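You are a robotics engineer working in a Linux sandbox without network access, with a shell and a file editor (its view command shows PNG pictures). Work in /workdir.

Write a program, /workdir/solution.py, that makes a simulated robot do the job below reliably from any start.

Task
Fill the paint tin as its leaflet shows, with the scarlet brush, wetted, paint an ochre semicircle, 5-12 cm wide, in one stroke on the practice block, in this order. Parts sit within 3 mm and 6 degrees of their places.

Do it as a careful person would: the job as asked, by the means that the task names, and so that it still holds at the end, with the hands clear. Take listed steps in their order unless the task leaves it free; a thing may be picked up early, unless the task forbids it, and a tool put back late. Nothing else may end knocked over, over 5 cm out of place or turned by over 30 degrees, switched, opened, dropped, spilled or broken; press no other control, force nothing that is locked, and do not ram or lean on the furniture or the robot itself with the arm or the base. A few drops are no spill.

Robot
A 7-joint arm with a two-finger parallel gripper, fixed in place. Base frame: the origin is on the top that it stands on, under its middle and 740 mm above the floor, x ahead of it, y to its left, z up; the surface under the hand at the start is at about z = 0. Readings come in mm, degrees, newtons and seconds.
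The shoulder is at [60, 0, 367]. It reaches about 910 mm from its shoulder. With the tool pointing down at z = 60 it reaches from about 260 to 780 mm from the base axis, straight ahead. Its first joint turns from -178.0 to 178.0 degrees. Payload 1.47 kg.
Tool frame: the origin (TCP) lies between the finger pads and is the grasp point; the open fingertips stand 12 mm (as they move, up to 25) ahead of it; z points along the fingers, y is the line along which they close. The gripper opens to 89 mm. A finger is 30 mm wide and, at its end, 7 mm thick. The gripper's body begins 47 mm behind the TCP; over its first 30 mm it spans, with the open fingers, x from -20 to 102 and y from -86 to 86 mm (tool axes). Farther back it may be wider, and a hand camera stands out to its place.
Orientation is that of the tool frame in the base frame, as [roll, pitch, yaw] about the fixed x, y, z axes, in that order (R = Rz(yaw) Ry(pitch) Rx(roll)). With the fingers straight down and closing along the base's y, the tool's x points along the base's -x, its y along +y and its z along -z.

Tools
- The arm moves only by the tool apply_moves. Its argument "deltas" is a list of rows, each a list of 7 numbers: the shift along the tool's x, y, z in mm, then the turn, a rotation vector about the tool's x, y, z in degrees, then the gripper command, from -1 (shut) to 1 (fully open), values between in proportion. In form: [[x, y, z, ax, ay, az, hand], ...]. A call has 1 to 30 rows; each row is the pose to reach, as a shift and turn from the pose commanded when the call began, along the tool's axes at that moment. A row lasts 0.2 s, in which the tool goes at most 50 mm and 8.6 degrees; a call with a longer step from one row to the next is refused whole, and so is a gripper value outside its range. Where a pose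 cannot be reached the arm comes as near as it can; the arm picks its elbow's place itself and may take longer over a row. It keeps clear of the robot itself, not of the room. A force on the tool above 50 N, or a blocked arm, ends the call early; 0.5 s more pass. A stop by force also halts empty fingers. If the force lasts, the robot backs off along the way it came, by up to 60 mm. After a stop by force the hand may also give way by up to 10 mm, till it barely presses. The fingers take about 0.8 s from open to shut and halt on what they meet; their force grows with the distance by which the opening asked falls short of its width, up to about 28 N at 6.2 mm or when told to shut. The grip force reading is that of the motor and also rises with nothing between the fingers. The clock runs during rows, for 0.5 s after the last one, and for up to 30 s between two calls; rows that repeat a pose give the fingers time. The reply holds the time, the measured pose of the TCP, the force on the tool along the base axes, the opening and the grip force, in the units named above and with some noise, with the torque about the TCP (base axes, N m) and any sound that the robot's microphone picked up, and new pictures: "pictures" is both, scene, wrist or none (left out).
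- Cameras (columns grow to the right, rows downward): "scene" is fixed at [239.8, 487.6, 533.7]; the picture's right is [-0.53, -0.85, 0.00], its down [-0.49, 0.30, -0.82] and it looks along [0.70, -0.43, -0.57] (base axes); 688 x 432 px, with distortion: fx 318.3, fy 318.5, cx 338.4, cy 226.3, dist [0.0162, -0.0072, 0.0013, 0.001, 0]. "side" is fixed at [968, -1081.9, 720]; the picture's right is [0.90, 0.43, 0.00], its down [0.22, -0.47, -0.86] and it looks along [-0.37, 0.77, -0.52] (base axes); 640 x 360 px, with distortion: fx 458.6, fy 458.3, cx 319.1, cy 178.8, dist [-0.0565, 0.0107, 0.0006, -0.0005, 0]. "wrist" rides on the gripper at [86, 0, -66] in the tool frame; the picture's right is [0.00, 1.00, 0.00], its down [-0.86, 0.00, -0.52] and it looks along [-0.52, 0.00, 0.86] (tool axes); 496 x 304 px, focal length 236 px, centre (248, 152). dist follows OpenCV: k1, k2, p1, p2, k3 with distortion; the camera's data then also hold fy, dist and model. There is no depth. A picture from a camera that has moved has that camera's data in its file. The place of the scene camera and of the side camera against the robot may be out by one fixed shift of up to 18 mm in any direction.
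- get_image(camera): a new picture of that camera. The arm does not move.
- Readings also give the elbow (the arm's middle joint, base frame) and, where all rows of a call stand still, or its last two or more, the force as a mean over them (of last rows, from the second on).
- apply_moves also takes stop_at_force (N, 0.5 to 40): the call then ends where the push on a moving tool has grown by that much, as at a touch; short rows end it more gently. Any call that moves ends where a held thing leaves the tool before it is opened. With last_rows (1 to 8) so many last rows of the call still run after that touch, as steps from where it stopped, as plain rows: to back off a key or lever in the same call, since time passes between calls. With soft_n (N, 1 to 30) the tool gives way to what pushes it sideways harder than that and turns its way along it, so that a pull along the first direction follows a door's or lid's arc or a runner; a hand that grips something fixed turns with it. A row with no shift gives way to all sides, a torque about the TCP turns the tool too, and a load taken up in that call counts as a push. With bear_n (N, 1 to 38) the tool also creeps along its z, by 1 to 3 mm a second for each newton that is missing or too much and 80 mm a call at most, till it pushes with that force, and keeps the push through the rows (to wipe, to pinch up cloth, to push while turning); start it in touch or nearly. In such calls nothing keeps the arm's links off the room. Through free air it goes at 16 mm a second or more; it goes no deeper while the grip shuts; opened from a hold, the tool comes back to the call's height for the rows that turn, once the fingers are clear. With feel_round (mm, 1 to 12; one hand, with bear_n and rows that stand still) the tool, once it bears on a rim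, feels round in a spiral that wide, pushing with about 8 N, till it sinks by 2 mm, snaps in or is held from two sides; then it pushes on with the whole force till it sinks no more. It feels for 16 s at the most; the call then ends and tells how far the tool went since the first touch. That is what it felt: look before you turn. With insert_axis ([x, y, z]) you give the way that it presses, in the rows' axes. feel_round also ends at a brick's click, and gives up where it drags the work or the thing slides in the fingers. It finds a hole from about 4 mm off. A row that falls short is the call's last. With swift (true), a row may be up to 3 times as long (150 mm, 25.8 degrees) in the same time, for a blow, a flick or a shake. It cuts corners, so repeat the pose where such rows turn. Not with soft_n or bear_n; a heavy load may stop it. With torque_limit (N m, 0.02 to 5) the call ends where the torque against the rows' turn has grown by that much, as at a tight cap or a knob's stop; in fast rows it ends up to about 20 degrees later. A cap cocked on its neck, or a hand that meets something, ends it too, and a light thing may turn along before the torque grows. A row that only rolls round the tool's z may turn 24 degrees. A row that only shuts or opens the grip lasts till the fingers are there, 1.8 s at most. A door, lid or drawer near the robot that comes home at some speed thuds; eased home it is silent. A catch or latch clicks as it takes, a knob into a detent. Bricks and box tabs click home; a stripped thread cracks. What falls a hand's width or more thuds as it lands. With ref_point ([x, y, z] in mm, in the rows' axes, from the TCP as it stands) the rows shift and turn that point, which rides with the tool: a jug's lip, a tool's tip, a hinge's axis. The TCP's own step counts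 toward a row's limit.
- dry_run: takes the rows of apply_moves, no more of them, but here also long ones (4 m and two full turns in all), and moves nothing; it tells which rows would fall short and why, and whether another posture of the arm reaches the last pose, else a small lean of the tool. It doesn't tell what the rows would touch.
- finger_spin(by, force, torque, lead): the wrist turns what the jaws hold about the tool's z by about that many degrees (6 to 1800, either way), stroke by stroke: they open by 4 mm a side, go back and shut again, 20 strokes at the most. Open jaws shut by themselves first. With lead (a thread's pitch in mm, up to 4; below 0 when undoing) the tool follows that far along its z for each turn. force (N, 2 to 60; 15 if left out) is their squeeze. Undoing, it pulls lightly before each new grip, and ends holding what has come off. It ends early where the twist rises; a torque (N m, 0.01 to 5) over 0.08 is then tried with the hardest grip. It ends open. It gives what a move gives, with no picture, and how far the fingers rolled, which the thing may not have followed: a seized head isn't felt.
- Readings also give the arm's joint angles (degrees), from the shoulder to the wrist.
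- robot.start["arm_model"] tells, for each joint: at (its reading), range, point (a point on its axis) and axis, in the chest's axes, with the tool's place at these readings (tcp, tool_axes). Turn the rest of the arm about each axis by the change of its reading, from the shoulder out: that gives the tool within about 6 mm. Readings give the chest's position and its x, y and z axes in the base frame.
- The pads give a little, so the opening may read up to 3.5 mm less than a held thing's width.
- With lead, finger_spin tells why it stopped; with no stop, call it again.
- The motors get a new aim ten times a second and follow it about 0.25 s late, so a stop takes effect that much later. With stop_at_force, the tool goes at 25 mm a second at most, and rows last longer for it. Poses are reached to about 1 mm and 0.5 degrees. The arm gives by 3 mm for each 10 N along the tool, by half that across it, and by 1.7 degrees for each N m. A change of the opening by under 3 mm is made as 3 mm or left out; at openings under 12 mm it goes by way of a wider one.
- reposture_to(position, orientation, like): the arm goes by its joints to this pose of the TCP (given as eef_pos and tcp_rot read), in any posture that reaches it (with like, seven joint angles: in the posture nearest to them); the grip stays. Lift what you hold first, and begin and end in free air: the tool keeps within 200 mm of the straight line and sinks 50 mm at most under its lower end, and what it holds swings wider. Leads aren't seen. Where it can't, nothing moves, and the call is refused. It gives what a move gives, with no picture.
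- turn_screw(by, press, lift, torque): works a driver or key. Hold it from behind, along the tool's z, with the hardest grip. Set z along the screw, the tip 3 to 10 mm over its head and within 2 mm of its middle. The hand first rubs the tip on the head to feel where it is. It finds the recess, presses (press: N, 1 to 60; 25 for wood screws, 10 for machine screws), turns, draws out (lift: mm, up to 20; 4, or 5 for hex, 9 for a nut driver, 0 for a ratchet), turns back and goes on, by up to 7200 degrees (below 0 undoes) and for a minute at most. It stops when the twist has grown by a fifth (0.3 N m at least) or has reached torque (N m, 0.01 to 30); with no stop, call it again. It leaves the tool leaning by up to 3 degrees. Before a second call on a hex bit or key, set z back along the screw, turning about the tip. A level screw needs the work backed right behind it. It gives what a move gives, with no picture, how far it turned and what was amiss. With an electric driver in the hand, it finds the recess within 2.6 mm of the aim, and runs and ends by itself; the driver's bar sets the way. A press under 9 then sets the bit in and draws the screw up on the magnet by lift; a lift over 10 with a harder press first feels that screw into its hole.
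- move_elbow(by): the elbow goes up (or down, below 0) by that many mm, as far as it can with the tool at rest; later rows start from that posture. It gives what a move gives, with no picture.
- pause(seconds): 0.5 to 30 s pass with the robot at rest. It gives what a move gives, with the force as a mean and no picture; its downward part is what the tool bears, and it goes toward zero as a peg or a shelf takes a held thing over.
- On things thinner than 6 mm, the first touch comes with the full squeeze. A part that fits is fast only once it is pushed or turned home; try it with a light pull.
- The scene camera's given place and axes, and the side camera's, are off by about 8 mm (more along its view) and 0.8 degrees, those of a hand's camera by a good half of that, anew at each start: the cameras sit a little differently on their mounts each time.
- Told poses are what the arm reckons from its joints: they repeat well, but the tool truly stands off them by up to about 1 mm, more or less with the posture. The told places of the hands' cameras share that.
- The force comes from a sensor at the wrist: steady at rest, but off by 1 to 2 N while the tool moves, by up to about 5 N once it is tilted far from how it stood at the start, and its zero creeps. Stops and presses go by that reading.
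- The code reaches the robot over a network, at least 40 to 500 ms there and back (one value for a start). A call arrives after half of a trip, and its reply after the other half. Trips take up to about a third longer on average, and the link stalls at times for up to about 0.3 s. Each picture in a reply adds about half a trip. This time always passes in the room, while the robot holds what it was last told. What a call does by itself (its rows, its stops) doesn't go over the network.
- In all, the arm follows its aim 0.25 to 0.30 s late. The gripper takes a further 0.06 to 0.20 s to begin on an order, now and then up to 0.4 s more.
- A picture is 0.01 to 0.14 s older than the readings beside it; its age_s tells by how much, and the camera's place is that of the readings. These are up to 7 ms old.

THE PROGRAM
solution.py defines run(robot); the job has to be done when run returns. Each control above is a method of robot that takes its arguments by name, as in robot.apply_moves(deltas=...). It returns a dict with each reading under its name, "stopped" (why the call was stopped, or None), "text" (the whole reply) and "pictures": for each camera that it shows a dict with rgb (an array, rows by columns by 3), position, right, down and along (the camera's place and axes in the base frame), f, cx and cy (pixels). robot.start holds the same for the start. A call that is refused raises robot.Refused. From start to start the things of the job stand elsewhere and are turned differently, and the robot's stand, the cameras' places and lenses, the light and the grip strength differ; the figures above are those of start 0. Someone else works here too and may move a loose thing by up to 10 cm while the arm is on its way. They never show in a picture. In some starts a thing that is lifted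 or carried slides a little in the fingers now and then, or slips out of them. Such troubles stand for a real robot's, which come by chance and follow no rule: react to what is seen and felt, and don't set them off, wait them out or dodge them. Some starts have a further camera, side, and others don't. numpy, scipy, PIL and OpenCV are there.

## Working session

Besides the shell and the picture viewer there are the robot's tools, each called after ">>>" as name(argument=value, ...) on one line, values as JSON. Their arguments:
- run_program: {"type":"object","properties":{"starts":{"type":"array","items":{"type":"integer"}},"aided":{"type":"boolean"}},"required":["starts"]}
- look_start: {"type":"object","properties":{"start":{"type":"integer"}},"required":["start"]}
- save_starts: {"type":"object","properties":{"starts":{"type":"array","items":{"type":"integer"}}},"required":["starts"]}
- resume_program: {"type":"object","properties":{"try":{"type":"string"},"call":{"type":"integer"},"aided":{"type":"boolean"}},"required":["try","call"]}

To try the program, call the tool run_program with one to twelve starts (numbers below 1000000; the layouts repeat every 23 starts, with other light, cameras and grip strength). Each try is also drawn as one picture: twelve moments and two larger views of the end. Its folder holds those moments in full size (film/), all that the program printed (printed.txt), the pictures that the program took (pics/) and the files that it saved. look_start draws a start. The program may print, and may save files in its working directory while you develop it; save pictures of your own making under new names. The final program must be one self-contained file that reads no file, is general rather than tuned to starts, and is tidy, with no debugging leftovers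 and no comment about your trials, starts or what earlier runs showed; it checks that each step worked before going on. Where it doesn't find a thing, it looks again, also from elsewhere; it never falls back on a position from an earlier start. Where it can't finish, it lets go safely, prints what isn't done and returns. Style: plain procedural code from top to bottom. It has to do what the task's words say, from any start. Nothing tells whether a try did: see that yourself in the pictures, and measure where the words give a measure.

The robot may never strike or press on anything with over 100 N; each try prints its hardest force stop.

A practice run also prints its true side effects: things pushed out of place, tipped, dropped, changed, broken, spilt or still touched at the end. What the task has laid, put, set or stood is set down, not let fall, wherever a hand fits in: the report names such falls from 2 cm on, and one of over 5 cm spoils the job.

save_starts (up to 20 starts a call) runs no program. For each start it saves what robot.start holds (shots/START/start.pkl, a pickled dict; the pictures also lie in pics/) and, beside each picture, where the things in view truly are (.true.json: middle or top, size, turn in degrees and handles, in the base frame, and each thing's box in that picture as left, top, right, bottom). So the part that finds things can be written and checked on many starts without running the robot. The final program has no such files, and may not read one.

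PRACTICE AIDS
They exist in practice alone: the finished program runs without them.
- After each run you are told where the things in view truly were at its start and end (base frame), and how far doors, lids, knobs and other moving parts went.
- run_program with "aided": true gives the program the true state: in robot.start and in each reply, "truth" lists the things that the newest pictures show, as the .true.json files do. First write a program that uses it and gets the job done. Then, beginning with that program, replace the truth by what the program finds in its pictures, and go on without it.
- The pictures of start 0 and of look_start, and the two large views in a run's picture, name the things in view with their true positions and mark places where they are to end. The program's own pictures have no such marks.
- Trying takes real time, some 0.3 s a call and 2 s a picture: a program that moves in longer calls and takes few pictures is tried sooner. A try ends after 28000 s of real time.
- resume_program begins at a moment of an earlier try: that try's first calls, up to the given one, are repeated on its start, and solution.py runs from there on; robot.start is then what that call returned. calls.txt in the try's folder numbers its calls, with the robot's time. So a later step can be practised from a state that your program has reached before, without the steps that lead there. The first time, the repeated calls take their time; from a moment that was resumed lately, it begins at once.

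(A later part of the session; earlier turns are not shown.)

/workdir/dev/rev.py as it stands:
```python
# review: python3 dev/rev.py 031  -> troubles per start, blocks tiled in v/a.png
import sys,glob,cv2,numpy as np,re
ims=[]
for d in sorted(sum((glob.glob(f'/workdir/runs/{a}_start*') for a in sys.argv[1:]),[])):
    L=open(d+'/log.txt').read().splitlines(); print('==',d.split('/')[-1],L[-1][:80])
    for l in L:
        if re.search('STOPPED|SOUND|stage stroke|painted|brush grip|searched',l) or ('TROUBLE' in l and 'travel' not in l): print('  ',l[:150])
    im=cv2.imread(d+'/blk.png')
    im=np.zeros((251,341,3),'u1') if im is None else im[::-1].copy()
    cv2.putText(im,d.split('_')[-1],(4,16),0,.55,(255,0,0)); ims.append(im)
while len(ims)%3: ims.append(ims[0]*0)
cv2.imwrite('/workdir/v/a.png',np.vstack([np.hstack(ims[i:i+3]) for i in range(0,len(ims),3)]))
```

>>> run_program(starts=[24,30,31,32,34,35,36,38], aided=true)

```text
start 24: the program ran to its end; ended at 917 s after 473 calls; force stops 0; side effects: none; picture: runs/035_start24/film.png
truly, at the start (base frame, mm): studio paint tin middle [490.0, 230.0, 17.0], turned 0.0 degrees; lemon yellow whole pan middle [285.0, 69.0, 6.0], turned 3.0 degrees; yellow ochre whole pan middle [175.0, 28.0, 6.0], turned -94.0 degrees; orange whole pan middle [516.0, 447.0, 18.0], turned -37.0 degrees; cadmium red whole pan middle [254.0, 426.0, 18.0], turned -70.0 degrees; rose whole pan middle [158.0, 193.0, 18.0], turned 166.0 degrees; violet whole pan middle [276.0, 250.0, 18.0], turned -150.0 degrees; cobalt blue whole pan middle [190.0, 420.0, 18.0], turned -53.0 degrees; turquoise whole pan middle [224.0, 256.0, 18.0], turned 140.0 degrees; sap green whole pan middle [363.0, 257.0, 18.0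], turned 170.0 degrees; burnt umber whole pan middle [191.0, 138.0, 14.0], turned 6.0 degrees; lamp black whole pan middle [509.0, 129.0, 12.0], turned -28.0 degrees; chinese white whole pan middle [373.0, 408.0, 18.0], turned 90.0 degrees; travel brush tube middle [290.0, 380.0, 24.0], turned 0.0 degrees; scarlet brush middle [765.0, 320.0, 27.0], turned 180.0 degrees; practice block middle [695.0, 220.0, 16.0], turned 0.0 degrees
truly, at the end (base frame, mm): studio paint tin middle [490.0, 229.0, 17.0], turned 0.0 degrees; lemon yellow whole pan middle [430.0, 265.0, 22.0], turned -180.0 degrees; yellow ochre whole pan middle [455.0, 265.0, 22.0], turned -180.0 degrees; orange whole pan middle [478.0, 265.0, 22.0], turned -179.0 degrees; cadmium red whole pan middle [502.0, 265.0, 22.0], turned -180.0 degrees; rose whole pan middle [525.0, 265.0, 22.0], turned -179.0 degrees; violet whole pan middle [550.0, 265.0, 22.0], turned -180.0 degrees; cobalt blue whole pan middle [431.0, 219.0, 22.0], turned 0.0 degrees; turquoise whole pan middle [455.0, 219.0, 22.0], turned -180.0 degrees; sap green whole pan middle [478.0, 219.0, 22.0], turned -180.0 degrees; burnt umber whole pan middle [502.0, 219.0, 22.0], turned 0.0 degrees; lamp black whole pan middle [526.0, 219.0, 22.0], turned 0.0 degrees; chinese white whole pan middle [550.0, 219.0, 22.0], turned 0.0 degrees; travel brush tube middle [490.0, 183.0, 21.0], turned 0.0 degrees; scarlet brush middle [765.0, 320.0, 27.0], turned 180.0 degrees; practice block middle [695.0, 220.0, 16.0], turned 0.0 degrees
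[366] Trying again: the thing slipped out of the fingers
[468] The tin is filled and the semicircle is painted.
real 822 cpu 75 calls 469 looks 104

start 30: the program ran to its end; ended at 1110 s after 499 calls; force stops 0; side effects: none; picture: runs/035_start30/film.png
truly, at the start (base frame, mm): studio paint tin middle [490.0, 230.0, 17.0], turned 0.0 degrees; lemon yellow whole pan middle [270.0, 94.0, 6.0], turned 146.0 degrees; yellow ochre whole pan middle [231.0, 245.0, 18.0], turned -6.0 degrees; orange whole pan middle [550.0, 456.0, 18.0], turned 172.0 degrees; cadmium red whole pan middle [99.0, 302.0, 18.0], turned -133.0 degrees; rose whole pan middle [130.0, 235.0, 18.0], turned -179.0 degrees; violet whole pan middle [328.0, 232.0, 18.0], turned -49.0 degrees; cobalt blue whole pan middle [124.0, 383.0, 18.0], turned 116.0 degrees; turquoise whole pan middle [208.0, 159.0, 18.0], turned -116.0 degrees; sap green whole pan middle [394.0, 128.0, 6.0], turned -166.0 degrees; burnt umber whole pan middle [181.0, 6.0, 6.0], turned 122.0 degrees; lamp black whole pan middle [346.0, 129.0, 6.0], turned -112.0 degrees; chinese white whole pan middle [278.0, 474.0, 13.0], turned 1.0 degrees; travel brush tube middle [290.0, 380.0, 24.0], turned 0.0 degrees; scarlet brush middle [765.0, 320.0, 27.0], turned 180.0 degrees; practice block middle [695.0, 220.0, 16.0], turned 0.0 degrees
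truly, at the end (base frame, mm): studio paint tin middle [490.0, 230.0, 17.0], turned 0.0 degrees; lemon yellow whole pan middle [430.0, 265.0, 22.0], turned -180.0 degrees; yellow ochre whole pan middle [454.0, 266.0, 22.0], turned 0.0 degrees; orange whole pan middle [478.0, 265.0, 22.0], turned 180.0 degrees; cadmium red whole pan middle [502.0, 265.0, 22.0], turned 0.0 degrees; rose whole pan middle [525.0, 265.0, 22.0], turned -180.0 degrees; violet whole pan middle [550.0, 265.0, 22.0], turned 0.0 degrees; cobalt blue whole pan middle [430.0, 219.0, 22.0], turned 180.0 degrees; turquoise whole pan middle [454.0, 219.0, 22.0], turned 0.0 degrees; sap green whole pan middle [478.0, 219.0, 22.0], turned 0.0 degrees; burnt umber whole pan middle [502.0, 219.0, 22.0], turned -180.0 degrees; lamp black whole pan middle [525.0, 219.0, 22.0], turned -180.0 degrees; chinese white whole pan middle [549.0, 219.0, 22.0], turned 0.0 degrees; travel brush tube middle [490.0, 184.0, 20.0], turned 0.0 degrees; scarlet brush middle [764.0, 320.0, 27.0], turned 179.0 degrees; practice block middle [695.0, 220.0, 16.0], turned 0.0 degrees
[494] The tin is filled and the semicircle is painted.
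real 939 cpu 82 calls 495 looks 113

start 31: the program ran to its end; ended at 901 s after 481 calls; force stops 0; side effects: none; picture: runs/035_start31/film.png
truly, at the start (base frame, mm): studio paint tin middle [423.0, 85.0, 17.0], turned -136.0 degrees; lemon yellow whole pan middle [437.0, 427.0, 6.0], turned 162.0 degrees; yellow ochre whole pan middle [674.0, 398.0, 18.0], turned 101.0 degrees; orange whole pan middle [648.0, 163.0, 18.0], turned 66.0 degrees; cadmium red whole pan middle [753.0, 227.0, 18.0], turned 7.0 degrees; rose whole pan middle [427.0, 368.0, 6.0], turned 51.0 degrees; violet whole pan middle [225.0, 142.0, 6.0], turned 143.0 degrees; cobalt blue whole pan middle [677.0, 250.0, 18.0], turned 151.0 degrees; turquoise whole pan middle [643.0, 350.0, 18.0], turned -146.0 degrees; sap green whole pan middle [414.0, 218.0, 6.0], turned 54.0 degrees; burnt umber whole pan middle [494.0, 468.0, 6.0], turned -148.0 degrees; lamp black whole pan middle [712.0, 347.0, 18.0], turned -98.0 degrees; chinese white whole pan middle [515.0, -120.0, 18.0], turned 88.0 degrees; travel brush tube middle [671.0, 116.0, 24.0], turned -136.0 degrees; scarlet brush middle [288.0, -171.0, 27.0], turned 44.0 degrees; practice block middle [269.0, -51.0, 16.0], turned -136.0 degrees
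truly, at the end (base frame, mm): studio paint tin middle [423.0, 85.0, 17.0], turned -136.0 degrees; lemon yellow whole pan middle [491.0, 100.0, 22.0], turned 44.0 degrees; yellow ochre whole pan middle [473.0, 83.0, 22.0], turned -136.0 degrees; orange whole pan middle [457.0, 67.0, 22.0], turned 44.0 degrees; cadmium red whole pan middle [440.0, 50.0, 22.0], turned -136.0 degrees; rose whole pan middle [423.0, 34.0, 22.0], turned -135.0 degrees; violet whole pan middle [406.0, 17.0, 22.0], turned 45.0 degrees; cobalt blue whole pan middle [460.0, 133.0, 22.0], turned -136.0 degrees; turquoise whole pan middle [442.0, 116.0, 22.0], turned -136.0 degrees; sap green whole pan middle [425.0, 100.0, 22.0], turned 44.0 degrees; burnt umber whole pan middle [408.0, 84.0, 22.0], turned 44.0 degrees; lamp black whole pan middle [391.0, 67.0, 22.0], turned 44.0 degrees; chinese white whole pan middle [373.0, 50.0, 22.0], turned 44.0 degrees; travel brush tube middle [391.0, 118.0, 20.0], turned -136.0 degrees; scarlet brush middle [288.0, -172.0, 27.0], turned 45.0 degrees; practice block middle [269.0, -51.0, 16.0], turned -136.0 degrees
[476] The tin is filled and the semicircle is painted.
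real 829 cpu 80 calls 477 looks 101

start 32: the program ran to its end; ended at 802 s after 440 calls; force stops 0; side effects: none; picture: runs/035_start32/film.png
truly, at the start (base frame, mm): studio paint tin middle [230.0, 310.0, 17.0], turned -90.0 degrees; lemon yellow whole pan middle [154.0, 492.0, 18.0], turned -86.0 degrees; yellow ochre whole pan middle [205.0, 689.0, 18.0], turned -49.0 degrees; orange whole pan middle [452.0, 306.0, 18.0], turned -17.0 degrees; cadmium red whole pan middle [343.0, 601.0, 18.0], turned -24.0 degrees; rose whole pan middle [131.0, 641.0, 12.0], turned -126.0 degrees; violet whole pan middle [251.0, 442.0, 18.0], turned -94.0 degrees; cobalt blue whole pan middle [301.0, 680.0, 18.0], turned -172.0 degrees; turquoise whole pan middle [86.0, 504.0, 6.0], turned -45.0 degrees; sap green whole pan middle [219.0, 524.0, 18.0], turned -82.0 degrees; burnt umber whole pan middle [256.0, 672.0, 18.0], turned 4.0 degrees; lamp black whole pan middle [245.0, 608.0, 18.0], turned -112.0 degrees; chinese white whole pan middle [429.0, 519.0, 18.0], turned -16.0 degrees; travel brush tube middle [380.0, 510.0, 24.0], turned -90.0 degrees; scarlet brush middle [320.0, 35.0, 27.0], turned 90.0 degrees; practice block middle [220.0, 105.0, 16.0], turned -90.0 degrees
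truly, at the end (base frame, mm): studio paint tin middle [230.0, 310.0, 17.0], turned -90.0 degrees; lemon yellow whole pan middle [267.0, 369.0, 22.0], turned -90.0 degrees; yellow ochre whole pan middle [267.0, 346.0, 22.0], turned -90.0 degrees; orange whole pan middle [267.0, 322.0, 22.0], turned -90.0 degrees; cadmium red whole pan middle [267.0, 298.0, 22.0], turned 89.0 degrees; rose whole pan middle [267.0, 274.0, 22.0], turned -90.0 degrees; violet whole pan middle [266.0, 250.0, 22.0], turned 90.0 degrees; cobalt blue whole pan middle [220.0, 370.0, 22.0], turned 90.0 degrees; turquoise whole pan middle [221.0, 346.0, 22.0], turned -90.0 degrees; sap green whole pan middle [221.0, 321.0, 22.0], turned -90.0 degrees; burnt umber whole pan middle [220.0, 297.0, 22.0], turned 90.0 degrees; lamp black whole pan middle [221.0, 275.0, 22.0], turned 90.0 degrees; chinese white whole pan middle [221.0, 251.0, 22.0], turned -90.0 degrees; travel brush tube middle [184.0, 310.0, 20.0], turned -90.0 degrees; scarlet brush middle [320.0, 33.0, 27.0], turned 90.0 degrees; practice block middle [220.0, 105.0, 16.0], turned -90.0 degrees
[435] The tin is filled and the semicircle is painted.
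real 736 cpu 66 calls 436 looks 93

start 34: the program ran to its end; ended at 870 s after 480 calls; force stops 0; side effects: none; picture: runs/035_start34/film.png
truly, at the start (base frame, mm): studio paint tin middle [417.0, 92.0, 17.0], turned -135.0 degrees; lemon yellow whole pan middle [700.0, 358.0, 18.0], turned -97.0 degrees; yellow ochre whole pan middle [581.0, 257.0, 18.0], turned -102.0 degrees; orange whole pan middle [629.0, 47.0, 18.0], turned 128.0 degrees; cadmium red whole pan middle [770.0, 216.0, 18.0], turned 165.0 degrees; rose whole pan middle [475.0, 283.0, 12.0], turned 43.0 degrees; violet whole pan middle [229.0, 120.0, 6.0], turned -113.0 degrees; cobalt blue whole pan middle [716.0, 201.0, 18.0], turned -3.0 degrees; turquoise whole pan middle [676.0, 310.0, 18.0], turned -144.0 degrees; sap green whole pan middle [484.0, 417.0, 6.0], turned -18.0 degrees; burnt umber whole pan middle [413.0, 372.0, 6.0], turned -114.0 degrees; lamp black whole pan middle [665.0, 404.0, 18.0], turned -69.0 degrees; chinese white whole pan middle [629.0, 138.0, 18.0], turned -40.0 degrees; travel brush tube middle [665.0, 127.0, 24.0], turned -135.0 degrees; scarlet brush middle [286.0, -166.0, 27.0], turned 45.0 degrees; practice block middle [265.0, -46.0, 16.0], turned -135.0 degrees
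truly, at the end (base frame, mm): studio paint tin middle [417.0, 92.0, 17.0], turned -135.0 degrees; lemon yellow whole pan middle [484.0, 109.0, 22.0], turned 45.0 degrees; yellow ochre whole pan middle [468.0, 92.0, 22.0], turned -135.0 degrees; orange whole pan middle [450.0, 75.0, 22.0], turned -135.0 degrees; cadmium red whole pan middle [434.0, 58.0, 22.0], turned 45.0 degrees; rose whole pan middle [417.0, 42.0, 22.0], turned -135.0 degrees; violet whole pan middle [400.0, 25.0, 22.0], turned -135.0 degrees; cobalt blue whole pan middle [452.0, 142.0, 22.0], turned 45.0 degrees; turquoise whole pan middle [435.0, 124.0, 22.0], turned -135.0 degrees; sap green whole pan middle [418.0, 107.0, 22.0], turned 45.0 degrees; burnt umber whole pan middle [401.0, 91.0, 22.0], turned 45.0 degrees; lamp black whole pan middle [384.0, 74.0, 22.0], turned -136.0 degrees; chinese white whole pan middle [367.0, 57.0, 22.0], turned -135.0 degrees; travel brush tube middle [386.0, 126.0, 20.0], turned -135.0 degrees; scarlet brush middle [285.0, -167.0, 27.0], turned 46.0 degrees; practice block middle [265.0, -46.0, 16.0], turned -135.0 degrees
[475] The tin is filled and the semicircle is painted.
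real 793 cpu 78 calls 476 looks 99

start 35: the program ran to its end; ended at 1037 s after 500 calls; force stops 0; side effects: none; picture: runs/035_start35/film.png
truly, at the start (base frame, mm): studio paint tin middle [509.0, -184.0, 17.0], turned -45.0 degrees; lemon yellow whole pan middle [315.0, -36.0, 18.0], turned 124.0 degrees; yellow ochre whole pan middle [392.0, -32.0, 18.0], turned 62.0 degrees; orange whole pan middle [423.0, 23.0, 18.0], turned 138.0 degrees; cadmium red whole pan middle [450.0, 148.0, 18.0], turned -131.0 degrees; rose whole pan middle [296.0, 51.0, 18.0], turned 26.0 degrees; violet whole pan middle [306.0, -133.0, 10.0], turned -95.0 degrees; cobalt blue whole pan middle [320.0, 136.0, 18.0], turned -96.0 degrees; turquoise whole pan middle [231.0, 35.0, 18.0], turned 149.0 degrees; sap green whole pan middle [190.0, -201.0, 6.0], turned -172.0 degrees; burnt umber whole pan middle [191.0, -137.0, 6.0], turned -119.0 degrees; lamp black whole pan middle [239.0, -167.0, 6.0], turned 177.0 degrees; chinese white whole pan middle [563.0, 51.0, 18.0], turned 113.0 degrees; travel brush tube middle [474.0, 64.0, 24.0], turned -45.0 degrees; scarlet brush middle [767.0, -315.0, 27.0], turned 135.0 degrees; practice block middle [647.0, -336.0, 16.0], turned -45.0 degrees
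truly, at the end (base frame, mm): studio paint tin middle [509.0, -184.0, 17.0], turned -45.0 degrees; lemon yellow whole pan middle [491.0, -117.0, 22.0], turned 135.0 degrees; yellow ochre whole pan middle [509.0, -133.0, 22.0], turned 135.0 degrees; orange whole pan middle [525.0, -150.0, 22.0], turned 135.0 degrees; cadmium red whole pan middle [542.0, -168.0, 22.0], turned 135.0 degrees; rose whole pan middle [559.0, -184.0, 22.0], turned -44.0 degrees; violet whole pan middle [575.0, -201.0, 22.0], turned -45.0 degrees; cobalt blue whole pan middle [459.0, -149.0, 22.0], turned -44.0 degrees; turquoise whole pan middle [476.0, -167.0, 22.0], turned -45.0 degrees; sap green whole pan middle [493.0, -183.0, 22.0], turned -45.0 degrees; burnt umber whole pan middle [509.0, -200.0, 22.0], turned 135.0 degrees; lamp black whole pan middle [526.0, -216.0, 22.0], turned 135.0 degrees; chinese white whole pan middle [543.0, -233.0, 22.0], turned 136.0 degrees; travel brush tube middle [476.0, -218.0, 20.0], turned -45.0 degrees; scarlet brush middle [763.0, -313.0, 27.0], turned 134.0 degrees; practice block middle [647.0, -336.0, 16.0], turned -45.0 degrees
[247] Trying again: something stopped the arm on its way
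[266] Trying again: something stopped the arm on its way
[307] Trying again: the pan did not show as it was
[495] The tin is filled and the semicircle is painted.
real 876 cpu 71 calls 496 looks 113

start 36: the program ran to its end; ended at 911 s after 496 calls; force stops 0; side effects: none; picture: runs/035_start36/film.png
truly, at the start (base frame, mm): studio paint tin middle [230.0, 360.0, 17.0], turned -90.0 degrees; lemon yellow whole pan middle [252.0, 695.0, 18.0], turned 169.0 degrees; yellow ochre whole pan middle [132.0, 610.0, 12.0], turned -139.0 degrees; orange whole pan middle [431.0, 549.0, 18.0], turned -162.0 degrees; cadmium red whole pan middle [463.0, 608.0, 18.0], turned -114.0 degrees; rose whole pan middle [161.0, 505.0, 18.0], turned 41.0 degrees; violet whole pan middle [238.0, 580.0, 18.0], turned 78.0 degrees; cobalt blue whole pan middle [435.0, 657.0, 18.0], turned 22.0 degrees; turquoise whole pan middle [208.0, 723.0, 18.0], turned 32.0 degrees; sap green whole pan middle [160.0, 704.0, 18.0], turned -124.0 degrees; burnt umber whole pan middle [181.0, 652.0, 18.0], turned 158.0 degrees; lamp black whole pan middle [227.0, 645.0, 18.0], turned -23.0 degrees; chinese white whole pan middle [415.0, 488.0, 18.0], turned 149.0 degrees; travel brush tube middle [381.0, 560.0, 24.0], turned -90.0 degrees; scarlet brush middle [320.0, 85.0, 27.0], turned 90.0 degrees; practice block middle [220.0, 155.0, 16.0], turned -90.0 degrees
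truly, at the end (base frame, mm): studio paint tin middle [230.0, 360.0, 17.0], turned -90.0 degrees; lemon yellow whole pan middle [266.0, 420.0, 22.0], turned 90.0 degrees; yellow ochre whole pan middle [266.0, 396.0, 22.0], turned 90.0 degrees; orange whole pan middle [266.0, 372.0, 22.0], turned -90.0 degrees; cadmium red whole pan middle [266.0, 348.0, 22.0], turned 90.0 degrees; rose whole pan middle [266.0, 325.0, 22.0], turned -90.0 degrees; violet whole pan middle [266.0, 301.0, 22.0], turned -90.0 degrees; cobalt blue whole pan middle [220.0, 420.0, 22.0], turned 90.0 degrees; turquoise whole pan middle [220.0, 396.0, 22.0], turned 89.0 degrees; sap green whole pan middle [220.0, 373.0, 22.0], turned -90.0 degrees; burnt umber whole pan middle [220.0, 348.0, 22.0], turned -90.0 degrees; lamp black whole pan middle [220.0, 325.0, 22.0], turned -90.0 degrees; chinese white whole pan middle [220.0, 300.0, 22.0], turned 90.0 degrees; travel brush tube middle [184.0, 360.0, 20.0], turned -90.0 degrees; scarlet brush middle [321.0, 84.0, 27.0], turned 90.0 degrees; practice block middle [220.0, 155.0, 16.0], turned -90.0 degrees
[491] The tin is filled and the semicircle is painted.
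real 825 cpu 77 calls 492 looks 104

start 38: the program ran to its end; ended at 1580 s after 745 calls; force stops 0; side effects: none; picture: runs/035_start38/film.png
truly, at the start (base frame, mm): studio paint tin middle [241.0, 354.0, 17.0], turned -89.0 degrees; lemon yellow whole pan middle [259.0, 739.0, 18.0], turned 170.0 degrees; yellow ochre whole pan middle [254.0, 499.0, 18.0], turned 24.0 degrees; orange whole pan middle [339.0, 518.0, 18.0], turned 148.0 degrees; cadmium red whole pan middle [342.0, 737.0, 18.0], turned -51.0 degrees; rose whole pan middle [219.0, 699.0, 18.0], turned 163.0 degrees; violet whole pan middle [148.0, 592.0, 14.0], turned -96.0 degrees; cobalt blue whole pan middle [279.0, 654.0, 18.0], turned 89.0 degrees; turquoise whole pan middle [46.0, 587.0, 6.0], turned -63.0 degrees; sap green whole pan middle [145.0, 440.0, 13.0], turned -75.0 degrees; burnt umber whole pan middle [81.0, 255.0, 6.0], turned -100.0 degrees; lamp black whole pan middle [172.0, 495.0, 18.0], turned 90.0 degrees; chinese white whole pan middle [421.0, 559.0, 18.0], turned -174.0 degrees; travel brush tube middle [389.0, 556.0, 24.0], turned -89.0 degrees; scarlet brush middle [335.0, 80.0, 27.0], turned 91.0 degrees; practice block middle [234.0, 149.0, 16.0], turned -89.0 degrees
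truly, at the end (base frame, mm): studio paint tin middle [241.0, 354.0, 17.0], turned -89.0 degrees; lemon yellow whole pan middle [277.0, 414.0, 22.0], turned 91.0 degrees; yellow ochre whole pan middle [277.0, 390.0, 22.0], turned -89.0 degrees; orange whole pan middle [278.0, 367.0, 22.0], turned 90.0 degrees; cadmium red whole pan middle [341.0, 654.0, 18.0], turned -48.0 degrees; rose whole pan middle [219.0, 699.0, 18.0], turned 163.0 degrees; violet whole pan middle [148.0, 592.0, 14.0], turned -96.0 degrees; cobalt blue whole pan middle [279.0, 654.0, 18.0], turned 89.0 degrees; turquoise whole pan middle [46.0, 587.0, 6.0], turned -63.0 degrees; sap green whole pan middle [145.0, 440.0, 13.0], turned -75.0 degrees; burnt umber whole pan middle [97.0, 330.0, 6.0], turned -101.0 degrees; lamp black whole pan middle [172.0, 495.0, 18.0], turned 90.0 degrees; chinese white whole pan middle [421.0, 559.0, 18.0], turned -174.0 degrees; travel brush tube middle [389.0, 556.0, 24.0], turned -89.0 degrees; scarlet brush middle [335.0, 80.0, 27.0], turned 91.0 degrees; practice block middle [234.0, 149.0, 16.0], turned -89.0 degrees
[160] Trying again: the pan did not show as seated
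[226] Trying again: no way to grip the pan
[236] Trying again: no way to grip the pan
[380] Trying again: the pan did not show as it was
[430] Trying again: no way to grip the pan
[440] Trying again: no way to grip the pan
[490] Trying again: no way to grip the pan
[499] Trying again: no way to grip the pan
[520] Trying again: no way to grip the pan
[541] Trying again: no way to grip the pan
[561] Trying again: the pan did not show as it was
[581] Trying again: the fingers did not shut on the thing
[593] Trying again: the pan did not show as it was
[646] Trying again: no way to grip the pan
[656] Trying again: no way to grip the pan
[725] Trying again: no way to grip the pan
[734] Trying again: no way to grip the pan
[742] Trying again: no way to grip the pan
[744] Not done: the cadmium red pan, the rose pan, the violet pan, the cobalt blue pan, the turquoise pan, the sap green pan, the burnt umber pan, the lamp black pan, the chinese white pan, the tube, the semicircle, putting the brush back
real 1229 cpu 231 calls 745 looks 247
```

```bash
cd /workdir; python3 dev/rev.py 035 | grep -v "no way to grip\|PRINT" | cut -c1-130 | head -60; grep -v "down err" runs/035_start38/log.txt | sed -n '1,110p' | cut -c1-165
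```

```text
   [356 t671] STOPPED apply_moves stopped in row 4: the held thing left the tool; the commanded pose is now the measured one
   [356 t671] take TROUBLE the thing slipped out of the fingers
   [417 t774] painted False v96
   [428 t809] brush grip [180.0, -19.0, 11.8, 13.2] [  26.   70.   -0.   54.  -13.   39. -145.]
   [453 t877] stage stroke 260 27 51 [  0.  42.   7. 103.  24.  34. -95.] [180.0, 39.4, 11.8, 13.2]
   [466 t910] painted True v102
   [442 t954] painted False v105
   [453 t994] brush grip [180.0, -22.0, 11.3, 13.2] [  27.   69.   -2.   58.  -16.   35. -142.]
   [478 t1066] stage stroke 260 27 53 [  1.  42.   7. 102.  24.  34. -94.] [180.0, 39.1, 11.3, 13.2]
   [492 t1103] painted True v111
   [415 t738] painted False v93
   [428 t786] brush grip [180.0, 0.0, 15.0, 13.2] [-43.   8.   5. 165.  -2.   7. -80.]
   [456 t854] stage stroke 280 27 74 [ -43.    8.    2.  156.   22.   32. -161.] [180.0, 39.7, 15.0, 13.2]
   [474 t894] painted True v99
   [377 t648] painted False v85
   [389 t690] brush grip [180.0, 0.0, 15.0, 13.2] [  8.   6.   0. 170.  -1.   5. -81.]
   [421 t767] stage stroke 320 35 77 [  22.   -2.    0.  167.   26.   22. -143.] [180.0, 39.8, 15.0, 13.2]
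   [433 t796] painted True v91
   [414 t711] painted False v91
   [427 t756] brush grip [180.0, 0.0, 15.0, 13.2] [-35.   8.  -1. 167.  -3.   6. -78.]
   [455 t824] stage stroke 280 27 71 [ -43.    7.    2.  158.   22.   32. -161.] [180.0, 39.8, 15.0, 13.2]
   [473 t863] painted True v97
   [247 t491] STOPPED reposture_to the held thing left the tool; the commanded pose is now the measured one
   [266 t526] STOPPED reposture_to the held thing left the tool; the commanded pose is now the measured one
   [307 t613] check_pan TROUBLE the pan did not show as it was
   [317 t634] searched
   [440 t874] painted False v105
   [451 t911] brush grip [180.0, -22.0, 11.3, 13.2] [ -22.   68.   -2.   59.  -13.   33. -147.]
   [480 t993] stage stroke 220 27 52 [ -49.   46.    6.   93.   23.   41. -102.] [180.0, 40.7, 11.3, 13.2]
   [493 t1030] painted True v111
   [438 t767] painted False v96
   [451 t811] brush grip [180.0, 0.0, 15.0, 13.2] [ 12.   7.   5. 168.  -3.   5. -69.]
   [477 t876] stage stroke 300 35 80 [  33.   -3.    0.  170.   45.   18. -130.] [180.0, 41.4, 15.0, 13.2]
   [489 t906] painted True v102
   [218 t457] searched
   [330 t689] searched
   [368 t760] searched
   [380 t784] check_pan TROUBLE the pan did not show as it was
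   [422 t871] searched
   [461 t962] searched
   [512 t1084] searched
   [533 t1131] searched
   [552 t1174] searched
   [561 t1195] check_pan TROUBLE the pan did not show as it was
   [570 t1213] take TROUBLE the fingers did not shut on the thing
   [593 t1256] check_pan TROUBLE the pan did not show as it was
   [638 t1344] searched
   [717 t1508] searched
[26 t53] posture off [ 51.6  -1.7   0.2 140.9 -27.7  62.  142.5] [ 66.   -1.7 -14.2 140.9 -28.   62.1 142.6]
[58 t126] examine [-235.5 -190.    14. ] v19 (7, 0, 117) | turquoise whol d[-0.5 -0.1  0.5] tilt 0 yaw -63.0
[64 t137] examine [-346.5  -14.5   14. ] v22 (4, 0, 163) | rose whole pan d[-0.4  0.1  0.5] tilt 0 yaw 163.0
[69 t145] examine [-382.5  105.5   14. ] v23 None 
[74 t154] examine [-145.5   15.5   14. ] v24 (1, 0, 24) | yellow ochre w d[-0.9  0.2  0.5] tilt 0 yaw 24.0
[76 t156] examine [-163.5  101.    14. ] v25 (2, 0, 149) | orange whole p d[-0.6 -0.   0.5] tilt 0 yaw 148.0
[84 t171] upright True v29
[84 t171] examine [-202.5  185.    14. ] v29 (11, 0, 6) | chinese white  d[-0.2 -0.4  0.5] tilt 0 yaw -174.0
[86 t174] examine [-300.    42.5   14. ] v30 (6, 0, 90) | cobalt blue wh d[-0.8 -0.1  0.5] tilt 0 yaw 89.0
[93 t189] examine [-240.  -94.   14.] v33 (5, 40, -97) | violet whole p d[-0.2 -0.2  0.3] tilt 42 yaw -96.0
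[100 t206] examine [-87.  -98.5  14. ] v36 (8, 27, 106) | sap green whol d[-0.8  0.4  0.5] tilt 29 yaw -75.0
[108 t220] examine [-385.5   24.5   14. ] v39 (0, 0, 170) | lemon yellow w d[-0.8 -0.4  0.5] tilt 0 yaw 170.0
[112 t229] examine [  97.5 -158.5   14. ] v40 (9, 0, 80) | burnt umber wh d[-1.   0.2  0.5] tilt 0 yaw -100.0
[118 t242] examine [-138.   -62.5   14. ] v43 (10, 0, 90) | lamp black who d[0.  0.1 0.5] tilt 0 yaw 90.0
[121 t248] examine [145.5 185.   14. ] v44 None 
[124 t252] examine [-381.  -88.   14.] v45 None 
[124 t252] bearings [ 3.1  0.6 -8.6  0.4 -0.1  0.3] [array([205. ,  -9.5]), array([150., 140.]), array([-202.5,  151. ]), array([275.5,  90. ])]
[124 t252] turning 0 0 ([270.0, 20.0, 0.0, 4.0, 0.3], 20.0, np.float64(33.0), np.float64(5.5), array([74., 66.,  1., 62.,  2., 32., -8.]))
[127 t262] check_pan 0 v46 170.6 | lemon yellow w d[-0.8 -0.4  0.5] tilt 0 yaw 170.0
[131 t269] took 18.9 27.8
[135 t279] touch -0.1 [0.2, -0.5, -0.4] 18.9
[137 t282] aside [-220.    -4.5   12.5]
[139 t286] examine [-220.    -4.5   12.5] v47 (0, 0, 171) | lemon yellow w d[-0.2 -0.3  0.5] tilt 0 yaw 170.0
[142 t291] check_pan 0 v48 170.3 | lemon yellow w d[-0.  -0.5  0.5] tilt 0 yaw 170.0
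[146 t298] took 30.0 27.4
[148 t302] tin True [241.9 354.   -0.6] -89.39 v49
[150 t308] touch 0.1 [0.0, -0.6, 0.0] 30.0
[153 t312] tin True [241.7 354.1  -0.7] -89.32 v50
[153 t312] sits 0 False [-4.9  4.3  0. ] | lemon yellow w d[-0.  -0.   1.2] tilt 0 yaw 91.0
[160 t328] examine [-59.5  36.   21.5] v53 None 
[160 t328] PRINT Trying again: the pan did not show as seated
[172 t353] examine [-58.5  36.5  18. ] v57 None 
[179 t370] examine [-36. 134.  18.] v60 None 
[186 t386] examine [-12.  80.  18.] v63 None 
[193 t403] examine [ 9.  78.5 18. ] v66 None 
[200 t420] examine [-58.5  81.5  18. ] v69 None 
[210 t441] examine [-58.5  29.   18. ] v73 None 
[218 t457] examine [147. 281.  18.] v76 (None, 124, 179) | scarlet brush d[-190.  -131.5   16.2] tilt 91 yaw 91.0
[218 t457] searched
[218 t457] turning None 124 None
[226 t478] examine [145.9 281.6  11.5] v79 (None, 123, -176) | scarlet brush d[-190.1 -124.6   16.1] tilt 91 yaw 91.0
[226 t478] PRINT Trying again: no way to grip the pan
[228 t481] turning None 123 None
[236 t501] examine [152.8 281.6  11.5] v82 None 
[236 t501] PRINT Trying again: no way to grip the pan
[240 t509] posture off [ 66.   -1.7 -14.2 140.9 -28.   62.1 142.6] [ 53.8  -1.6  -2.1 140.9 -27.6  61.9 142.2]
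[249 t526] examine [142.5 284.   18. ] v86 None 
[256 t544] examine [15.  60.5 18. ] v89 None 
[263 t561] examine [40.5 62.  18. ] v92 None 
[265 t566] posture off [  -6.    -2.4   -0.5  171.2   32.4   38.9 -167.9] [   7.5   -2.5  -14.4  171.3   31.6   38.7 -167.2]
[266 t567] examine [280.5 -64.   18. ] v93 None 
[270 t574] examine [ 69. 275.  18.] v94 None 
[282 t597] examine [-57.   30.5  18. ] v98 None 
[285 t603] examine [ 10.5 290.   18. ] v99 None 
[293 t619] examine [ 4.5 60.5 18. ] v102 None 
[295 t624] examine [ 39. 140.  18.] v103 None 
[302 t639] examine [57.  60.5 18. ] v106 None 
[308 t652] examine [261.   8.  18.] v108 None 
[310 t654] examine [250.5  38.   18. ] v109 None 
[313 t660] examine [232.5 290.   18. ] v110 None 
[317 t666] examine [208.5  35.   18. ] v111 None 
[319 t669] examine [211.5 -22.   18. ] v112 None 
[330 t689] examine [-58.5  36.5  18. ] v116 (0, 0, 90) | lemon yellow w d[-0.7  0.2  0.5] tilt 0 yaw 91.0
[330 t689] searched
[333 t694] check_pan 1 v117 23.3 | yellow ochre w d[-0.7  0.   0.5] tilt 0 yaw 24.0
[337 t701] took 30.0 27.6
[339 t705] tin True [241.9 353.9  -0.5] -89.31 v118
[341 t712] touch 0.8 [-0.7, -1.0, 0.0] 30.0
[344 t715] tin True [241.8 353.9  -0.3] -89.32 v119
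[344 t715] sits 1 True [ 0.4 -0.4  0. ] | yellow ochre w d[-0.4 -0.   0.8] tilt 0 yaw -89.0
[347 t720] check_pan 2 v120 148.7 | orange whole p d[-0.4 -0.3  0.5] tilt 0 yaw 148.0
[351 t727] took 30.0 27.4
[353 t730] tin True [241.7 353.9  -0.5] -89.33 v121
[355 t736] touch -0.2 [-0.3, -1.2, -0.1] 30.0
[358 t740] tin True [242.3 353.9  -0.4] -89.3 v122
[358 t740] sits 2 True [ 0.5 -0.1  0. ] | orange whole p d[-0.1  0.8  0.9] tilt 0 yaw 90.0
[368 t760] examine [36. 62. 18.] v126 (None, 105, 8) | orange whole p d[-34.9  56.2  -8.9] tilt 0 yaw 90.0
[368 t760] searched
[368 t760] turning None 105 ([0.0, 90.0, 0.0, 8.0, 2.2], 50.0, np.float64(44.0), np.float64(12.3), array([  97.,   23.,  -35.,  152.,   12.,    0., -127.]))
[380 t784] examine [43.9 70.1 31.3] v130 None 
[380 t784] check_pan TROUBLE the pan did not show as it was
[380 t784] PRINT Trying again: the pan did not show as it was
[391 t806] examine [16.5 62.  18. ] v134 None 
[398 t823] examine [43.5 62.  18. ] v137 None 
[400 t828] examine [246.  89.  18.] v138 None 
[403 t837] examine [208.5  89.   18. ] v139 None 
[404 t839] posture off [  6.5   1.2   0.  164.5   0.   14.2 160.8] [ 20.7   1.2 -13.8 164.5   1.4  14.5 159.7]
[405 t840] examine [327.  95.  18.] v140 None 
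[414 t858] examine [ 16.5 290.   18. ] v142 None 
[422 t871] examine [145.5 281.   18. ] v145 (None, 88, 15) | scarlet brush d[-203.7 -141.2   15.9] tilt 91 yaw 91.0
[422 t871] searched
[422 t871] turning None 88 None
[430 t895] examine [136.3 294.8  11.5] v148 (9, 84, 1) | scarlet brush d[-192.5 -139.7   17. ] tilt 91 yaw 91.0
[430 t895] PRINT Trying again: no way to grip the pan
[432 t898] turning 9 84 None
[440 t923] examine [137.6 283.6  10.3] v151 None 
[440 t923] PRINT Trying again: no way to grip the pan
[451 t944] examine [42.  60.5 18. ] v155 None 
[461 t962] examine [160.5 278.   18. ] v158 (9, 0, 0) | scarlet brush d[-198.8 -116.6   21.5] tilt 91 yaw 91.0
[461 t962] searched
[461 t962] turning 9 0 ([0.0, -10.0, 0.0, -4.0, 2.1], -10.0, np.float64(44.0), np.float64(4.5), array([ 83.,   6.,   1., 163.,   2.,  21.,   3.]))
[468 t976] check_pan 9 v159 79.4 | burnt umber wh d[-1.7 -0.6  0.5] tilt 0 yaw -100.0
[472 t984] took 30.0 27.5
[476 t994] touch -0.12 [-0.4, -1.6, 0.0] 30.0
[478 t998] aside [  20.  -145.     0.4]
[480 t1002] examine [  20.  -145.     0.4] v160 (9, 0, 79) | burnt umber wh d[-0.5  0.   0.5] tilt 0 yaw -101.0
[480 t1002] turning 9 0 None
[490 t1036] examine [160.8 289.6   5.9] v163 (10, 108, 7) | scarlet brush d[-207.5 -121.6   15.4] tilt 91 yaw 91.0
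[490 t1036] PRINT Trying again: no way to grip the pan
[492 t1040] turning 10 108 None[ WARN:0@0.036] global loadsave.cpp:275 findDecoder imread_('/workdir/runs/035_start38/blk.png'): can't open/read file: check file path/integrity
```

View /workdir/v/a.png

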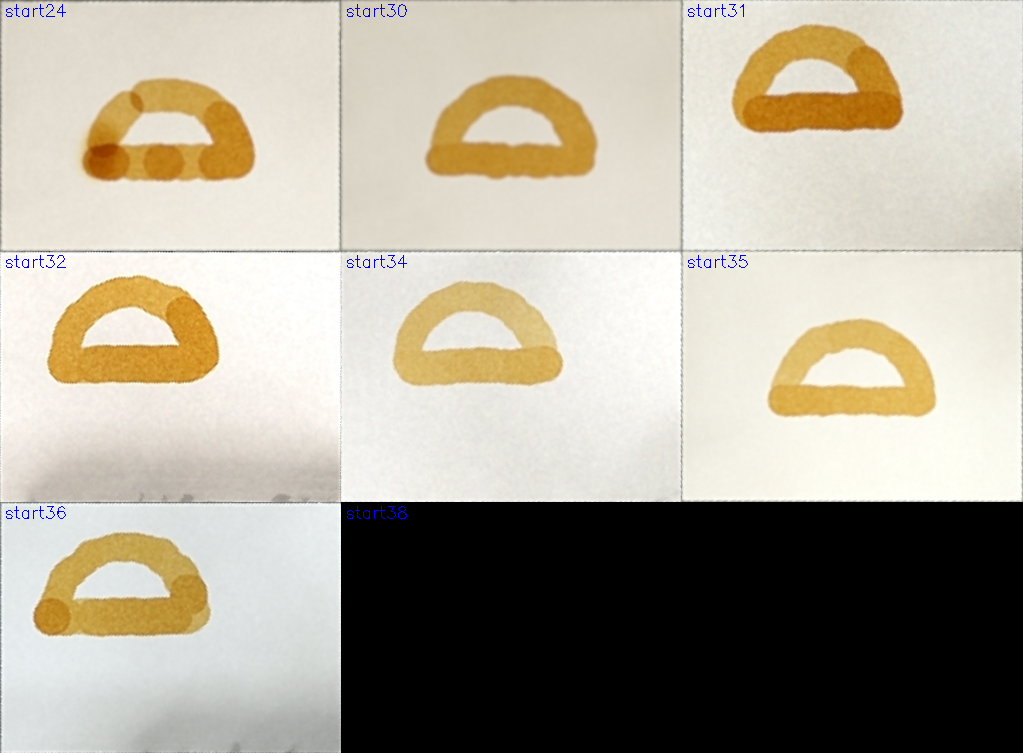

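```bash
cd /workdir && cat dev/p/f_find.py dev/p/e_pan.py
```

```text
# ---------------------------------------------------------------- finding pans

def colour_number(rgb):
    """Which of the leaflet's colours a paint has."""
    red, green, blue = rgb = rgb / S["white"]
    chroma, hue = np.ptp(rgb), heading([red - (green + blue) / 2, 0.866 * (green - blue)])
    if chroma < 22 or (chroma < 45 and rgb.min() > 150):
        return WHITE if rgb.max() > 145 else BLACK
    if chroma < 75 and rgb.max() < 190 and -10 < hue < 40:
        return UMBER
    return int(np.abs(wrap(HUES - hue)).argmin())


def colour_of(views, pose):
    rgb = paint_colour(views, pose)
    return None if rgb is None else colour_number(rgb)


def levels_near(place, reach):
    """The heights of the surfaces within reach of a place."""
    levels = set()
    for point in place + grid_points((-reach, 0, reach), (-reach, 0, reach), (0,)) @ S["mat"][1].T:
        if on_tin(point):
            levels |= {CHART_TOP} if to_local(S["tin"], point)[1] > 62 else {WELL_FLOOR, TRAY_TOP}
        elif np.all(np.abs(to_local(S["block"], point)[:2]) < BLOCK):
            levels.add(PAPER_TOP)
        else:
            levels.add(MAT_TOP if on_mat(point) else 0.0)
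    return sorted(levels)


def well_pose(i):
    return to_base(S["tin"], [*WELLS[i], WELL_FLOOR + PAN[2]]), S["tin"][1]


def near_known_pan(place, distance):
    known = [pan["pose"][0] for pan in S["pans"]] + [well_pose(i)[0] for i in S["seated"]]
    return any(np.linalg.norm((centre - place)[:2]) < distance for centre in known)


def note_pan(pose, colour):
    pan = {"pose": pose, "colour": colour, "box": f"pan {next(S['numbers'])}", "unmoved": False}
    S["pans"].append(pan)
    add_box(pan["box"], pose, PAN, 1.0)
    return pan


def forget_pan(pan):
    S["pans"] = [other for other in S["pans"] if other is not pan]
    drop_box(pan["box"])


def is_upright(pose):
    """Tell the white pan from one that lies upside down, by how high the lettering on its side is."""
    across = pose[1][:, 0] * np.sign(pose[1][:, 0] @ (pose[0] - S["shoulder"]))
    view = look_at(pose[0], 150, 1.5 * across - UP)
    side = np.sign((view["pose"][0] - pose[0]) @ pose[1][:, 0]) * PAN[0]
    run, heights = np.arange(-12, 12.1, 0.25), np.arange(-4, 4.1, 0.25)
    shade = seen_at(view, to_base(pose, grid_points((side,), run, heights)))[0].min(axis=1).reshape(len(run), -1)
    roughness = np.abs(shade - gaussian_filter1d(shade, 6, axis=0))[16:-16].mean(axis=0) / (shade.mean(axis=0) + 1)
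    return heights[roughness.argmax()] > 0


def fit_any_way(views, place, levels):
    """The best of the flat and the leaning fits, as (score, pose); a pan is taken to be right side up."""
    score, pose, _ = max((any_pan(views, place, 11, levels) for _ in range(2)), key=lambda fit: fit[0])
    if tilt_of(pose) > 135:
        pose = pose[0], pose[1] @ about_y(180)
    flat = flat_pan(views, pose[0], 3.2, levels)
    return flat[:2] if tilt_of(pose) < 9 or flat[0] > 0.95 * score else (score, pose)


def examine(place):
    """Look closely at a place and note the pan that lies there, if there is one."""
    levels, outward = levels_near(place, 26), heading(place - S["shoulder"])
    place = np.array([place[0], place[1], max(levels) + PAN[2]])
    slants = [about_z(outward + aside) @ [0.6, 0, -1] for aside in (0, 120, 240)]
    views = [look_at(place, 165, slants[0])]
    score, pose, _ = flat_pan(views, place, 11, levels)
    if score < 100 or len(levels) > 1:
        if score < 34 and any_pan(views, place, 11, levels)[0] < 34:
            return None
        views += [look_at(place, 165, slant) for slant in slants[1:]]
        score, pose = fit_any_way(views, place, levels)
    if score < 38 or near_known_pan(pose[0], 10):
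        return None
    colour = colour_of(views, pose)
    if colour == WHITE and tilt_of(pose) < 1 and not is_upright(pose):
        pose, colour = (pose[0], pose[1] @ about_y(180)), None
    return note_pan(pose, colour)


def examine_spots(spots, enough):
    """Examine likely places in turn until enough() holds."""
    for spot in spots:
        if enough():
            break
        if not near_known_pan(spot, 20):
            try:
                examine(spot)
            except Trouble as trouble:
                print(f"A place could not be examined: {trouble}")
    return enough()


def look_round(place):
    """Examine a place, and whatever else stands out near it."""
    examine(place)
    spots = loose_spots([look_at(place * [1, 1, 0], 220)])
    examine_spots([spot for spot in spots if np.linalg.norm((spot - place)[:2]) < 90][:3], lambda: False)


def pan_for(i):
    """The loose pan of a colour, or else one whose colour is in doubt, or None."""
    colours = [pan["colour"] for pan in S["pans"]] + list(S["seated"])
    wanted = [pan for pan in S["pans"] if pan["colour"] == i]
    doubtful = [pan for pan in S["pans"] if pan["colour"] is None or colours.count(pan["colour"]) > 1]
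    return (wanted[::-1] + sorted(doubtful, key=lambda pan: -tilt_of(pan["pose"])) + [None])[0]


def search_for_pans(enough):
    """Go over the bench again, from where the hand is outwards, until enough() holds."""
    here = tool_pose()[0]
    for before in sorted(S["survey"], key=lambda view: np.linalg.norm(on_level(view, view["centre"], 0) - here)):
        travel(before["posture"])
        if examine_spots(new_spots(before, look())[:5], enough):
            return
    if not examine_spots(loose_spots(survey(240, S["tin"][1] @ [0, 0.35, -1]))[:30], enough):
        raise Trouble("a pan was not found")


def check_pan(pan, view):
    """Measure a pan again from just above it; where it does not show, look at the place more closely."""
    centre, R = pan["pose"]
    foot = centre - UP * (np.abs(R[2]) @ PAN)
    if tilt_of(pan["pose"]) < 1 and unit(view["pose"][0] - centre)[2] > 0.5:
        score, pose, _ = flat_pan([view], centre, 4.8, [foot[2]])
        pose = pose[0], pose[1] @ about_z(180 * (pose[1][:, 0] @ R[:, 0] < 0))
        same = colour_of([view], pose) in (pan["colour"], WHITE, None)
    else:
        score, seen, _ = search_pan([view], foot[None], R[None], np.array([1, 1, 0.3, 2, 2, 2]), [(1, 80, 0.6)] * 4)
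        pose, same = pan["pose"], np.linalg.norm(seen[0] - centre) < 4
    if score >= 34 and same:
        pan["pose"] = pose
        add_box(pan["box"], pose, PAN, 1.0)
    elif not pan["unmoved"]:
        forget_pan(pan)
        again = examine(centre)
        if again is not None:
            again["unmoved"] = np.linalg.norm(again["pose"][0] - centre) < 3 and again["colour"] == pan["colour"]
        raise Trouble("the pan did not show as it was")


# ---------------------------------------------------------------- seeing pans

def pan_edges():
    """Short pieces of the edges that show on a pan: (middle, step, normal, other normal, kind, weight).

    A pan's frame has x across, y along and z out of the paint. A piece borders the face with the first
    normal, which lies to the left of its step. The kinds are 0 for the box's own edges, 1 for the
    lettering on the long sides, and 2 for the paint and the stripe of its colour.
    """
    x, y, z = np.eye(3)
    patches = [(z * PAN[2], z, x * PAINT[0], y * PAINT[1], 2, -1.0)]
    for side in (1, -1):
        patches += [(side * z * PAN[2], side * z, x * PAN[0], y * PAN[1], 0, 1.0),
                    (side * y * PAN[1], side * y, x * PAN[0], z * PAN[2], 0, 1.0),
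                    (side * x * PAN[0], side * x, y * PAN[1], z * PAN[2], 0, 1.0),
                    (side * x * PAN[0] + z * LETTERING, side * x, y * 9, z * 1.2, 1, -0.35),
                    (side * x * PAN[0] + z * STRIPE, side * x, y * 12.5, z * 1.2, 2, -0.7)]
    pieces = []
    for centre, normal, first, second, kind, weight in patches:
        for across, along in ((first, second), (second, first)):
            count = int(round(np.linalg.norm(along) / 2.8))
            for side, k in itertools.product((1, -1), range(count)):
                outward = unit(across) * side
                if kind or np.abs(normal).argmax() > np.abs(outward).argmax():
                    pieces.append((centre + side * across + along * ((2 * k + 1) / count - 1),
                                   np.cross(normal, outward) * 2 * np.linalg.norm(along) / count,
                                   normal, outward * (kind == 0), kind, weight))
    return [np.array(column, np.float32) for column in zip(*pieces)]


def slopes(view, blur):
    """How the picture's whiteness changes from pixel to pixel; nothing changes where it is hidden."""
    if blur not in view.setdefault("slopes", {}):
        rgb = view["rgb"] / S["white"]
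        white = cv2.GaussianBlur(np.sqrt(np.maximum(1.3 * rgb.min(axis=2) - 0.3 * rgb.max(axis=2), 0) + 15), (0, 0), blur)
        rise = np.dstack(np.gradient(white)[::-1]) * (1 - view["hidden"][..., None]) * (0.9 + 0.9 * blur)
        view["slopes"][blur] = rise.astype(np.float32)
    return view["slopes"][blur]


def pan_scores(views, centres, turns, blur):
    """For many poses, how well the outline, the lettering and the coloured parts show in the pictures."""
    middle, step, normal, other, kind, weight = S["edges"]
    scores = np.zeros((len(centres), 3), np.float32)
    lit = [np.clip(0.45 + 0.55 * turns[:, 2].astype(np.float32) @ n.T, 0.35, 1) for n in (normal, other)]
    lit[0] = np.where(kind == 0, lit[0], weight)
    for view in views:
        axes = (view["pose"][1].T @ turns).astype(np.float32)
        x, y, z = np.moveaxis(axes @ middle.T + to_local(view["pose"], centres).astype(np.float32)[..., None], 1, 0)
        dx, dy, dz = np.moveaxis(axes @ step.T, 1, 0)
        u, v = x / z, y / z
        du, dv = dx - u * dz, dy - v * dz
        length = np.hypot(du, dv) + 1e-6
        near, far = (np.clip(-4 * (nx * u + ny * v + nz) - 0.2, 0, 1)
                     for n in (normal, other) for nx, ny, nz in [np.moveaxis(axes @ n.T, 1, 0)])
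        rise = sample(slopes(view, blur), np.stack([u, v], axis=-1) * view["focal"] + view["centre"])
        seen = np.tanh((rise[..., 0] * dv - rise[..., 1] * du) / length / EDGE_CONTRAST)
        expected = near * lit[0] - far * lit[1]
        crease = near * far * np.maximum(0.6 - np.abs(expected), 0)
        evidence = (expected * seen + crease * np.abs(seen) - 0.25 * (np.abs(expected) + crease)) * length
        scores += evidence @ (kind[:, None] == np.arange(3)).astype(np.float32)
    return scores / len(views)


def resting_centres(places, turns):
    """Pan centres for places (x, y, height of the lowest corner)."""
    return places + UP * (np.abs(turns[:, 2]) @ PAN)[:, None]


def search_pan(views, places, turns, play, rounds):
    """Improve many guesses by chance steps, keeping fewer each round: the best (score, pose, parts).

    play is the size of the first steps in x, y and height, and in turn about the base's x, y and z.
    """
    scale = float(np.mean([view["focal"][0] / np.linalg.norm(view["pose"][0] - places[0]) for view in views]))
    families = len(places)
    for kept, children, share in rounds:
        blur = round(max(0.6, 1.3 * scale * share), 1)
        parts = np.concatenate([pan_scores(views, resting_centres(places[k:k + 2000], turns[k:k + 2000]),
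                                           turns[k:k + 2000], blur) for k in range(0, len(places), 2000)])
        scores = (parts[:, 0] + parts[:, 1] + np.maximum(parts[:, 2], 0)).reshape(families, -1)
        best = np.argsort(-scores.max(axis=1))[:kept]
        best = best * scores.shape[1] + scores[best].argmax(axis=1)
        result = float(scores.max()), (resting_centres(places[best], turns[best])[0], turns[best[0]]), parts[best[0]]
        steps = S["chance"].normal(size=(len(best), children, 6)) * play * share
        steps[:, 0] = 0
        places = (places[best, None] + steps[..., :3]).reshape(-1, 3)
        turns = Rotation.from_rotvec(steps[..., 3:].reshape(-1, 3), degrees=True).as_matrix() @ np.repeat(
            turns[best], children, axis=0)
        families = len(best)
    return result


def flat_pan(views, place, reach, levels):
    """The best fit of a pan that lies flat with its paint up."""
    spread = np.arange(-reach, reach + 0.1, 1.6)
    guesses = grid_points(spread, spread, levels, np.arange(0, 180, 10))
    turns = Rotation.from_euler("z", guesses[:, 3:], degrees=True).as_matrix()
    return search_pan(views, guesses[:, :3] + place * [1, 1, 0], turns, np.array([1, 1, 0, 0, 0, 5]),
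                      [(30, 20, 1), (10, 30, 0.5), (4, 40, 0.25), (2, 40, 0.12), (1, 1, 0.1)])


def any_pan(views, place, reach, levels):
    """The best fit of a pan that lies or leans in any way."""
    chance, count = S["chance"], 14000
    roll = chance.choice([0, 90, 180], count, p=[0.6, 0.25, 0.15])
    pitch = 90 * (chance.random(count) < 0.04)
    lean = chance.uniform(12, 48, count) * (chance.random(count) < np.where(roll == 0, 0.9, 0.4))
    towards, yaw = chance.uniform(0, 360, (2, count))
    turns = (Rotation.from_euler("ZXZ", np.c_[towards, lean, yaw], degrees=True)
             * Rotation.from_euler("XY", np.c_[pitch, roll], degrees=True)).as_matrix()
    places = np.c_[place[:2] + chance.normal(size=(count, 2)) * reach / 2, chance.choice(levels, count)]
    return search_pan(views, places, turns, np.array([1.1, 1.1, 0.8, 6, 6, 5]),
                      [(250, 14, 1), (120, 16, 0.9), (50, 24, 0.7), (20, 40, 0.5), (10, 60, 0.35), (5, 80, 0.25),
                       (2, 120, 0.15), (1, 150, 0.1), (1, 1, 0.1)])


def tilt_of(pose):
    return float(np.degrees(np.arccos(np.clip(pose[1][2, 2], -1, 1))))


def paint_colour(views, pose):
    """The paint's colour in the pictures that show it, or None."""
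    spots = to_base(pose, grid_points(np.linspace(-5, 5, 4), np.linspace(-10, 10, 6), (PAN[2],)))
    colours = [np.median(rgb, axis=0) for view in views for rgb, visible in [seen_at(view, spots)]
               if visible.all() and unit(view["pose"][0] - pose[0]) @ pose[1][:, 2] > 0.35]
    return min(colours, key=min, default=None)
```

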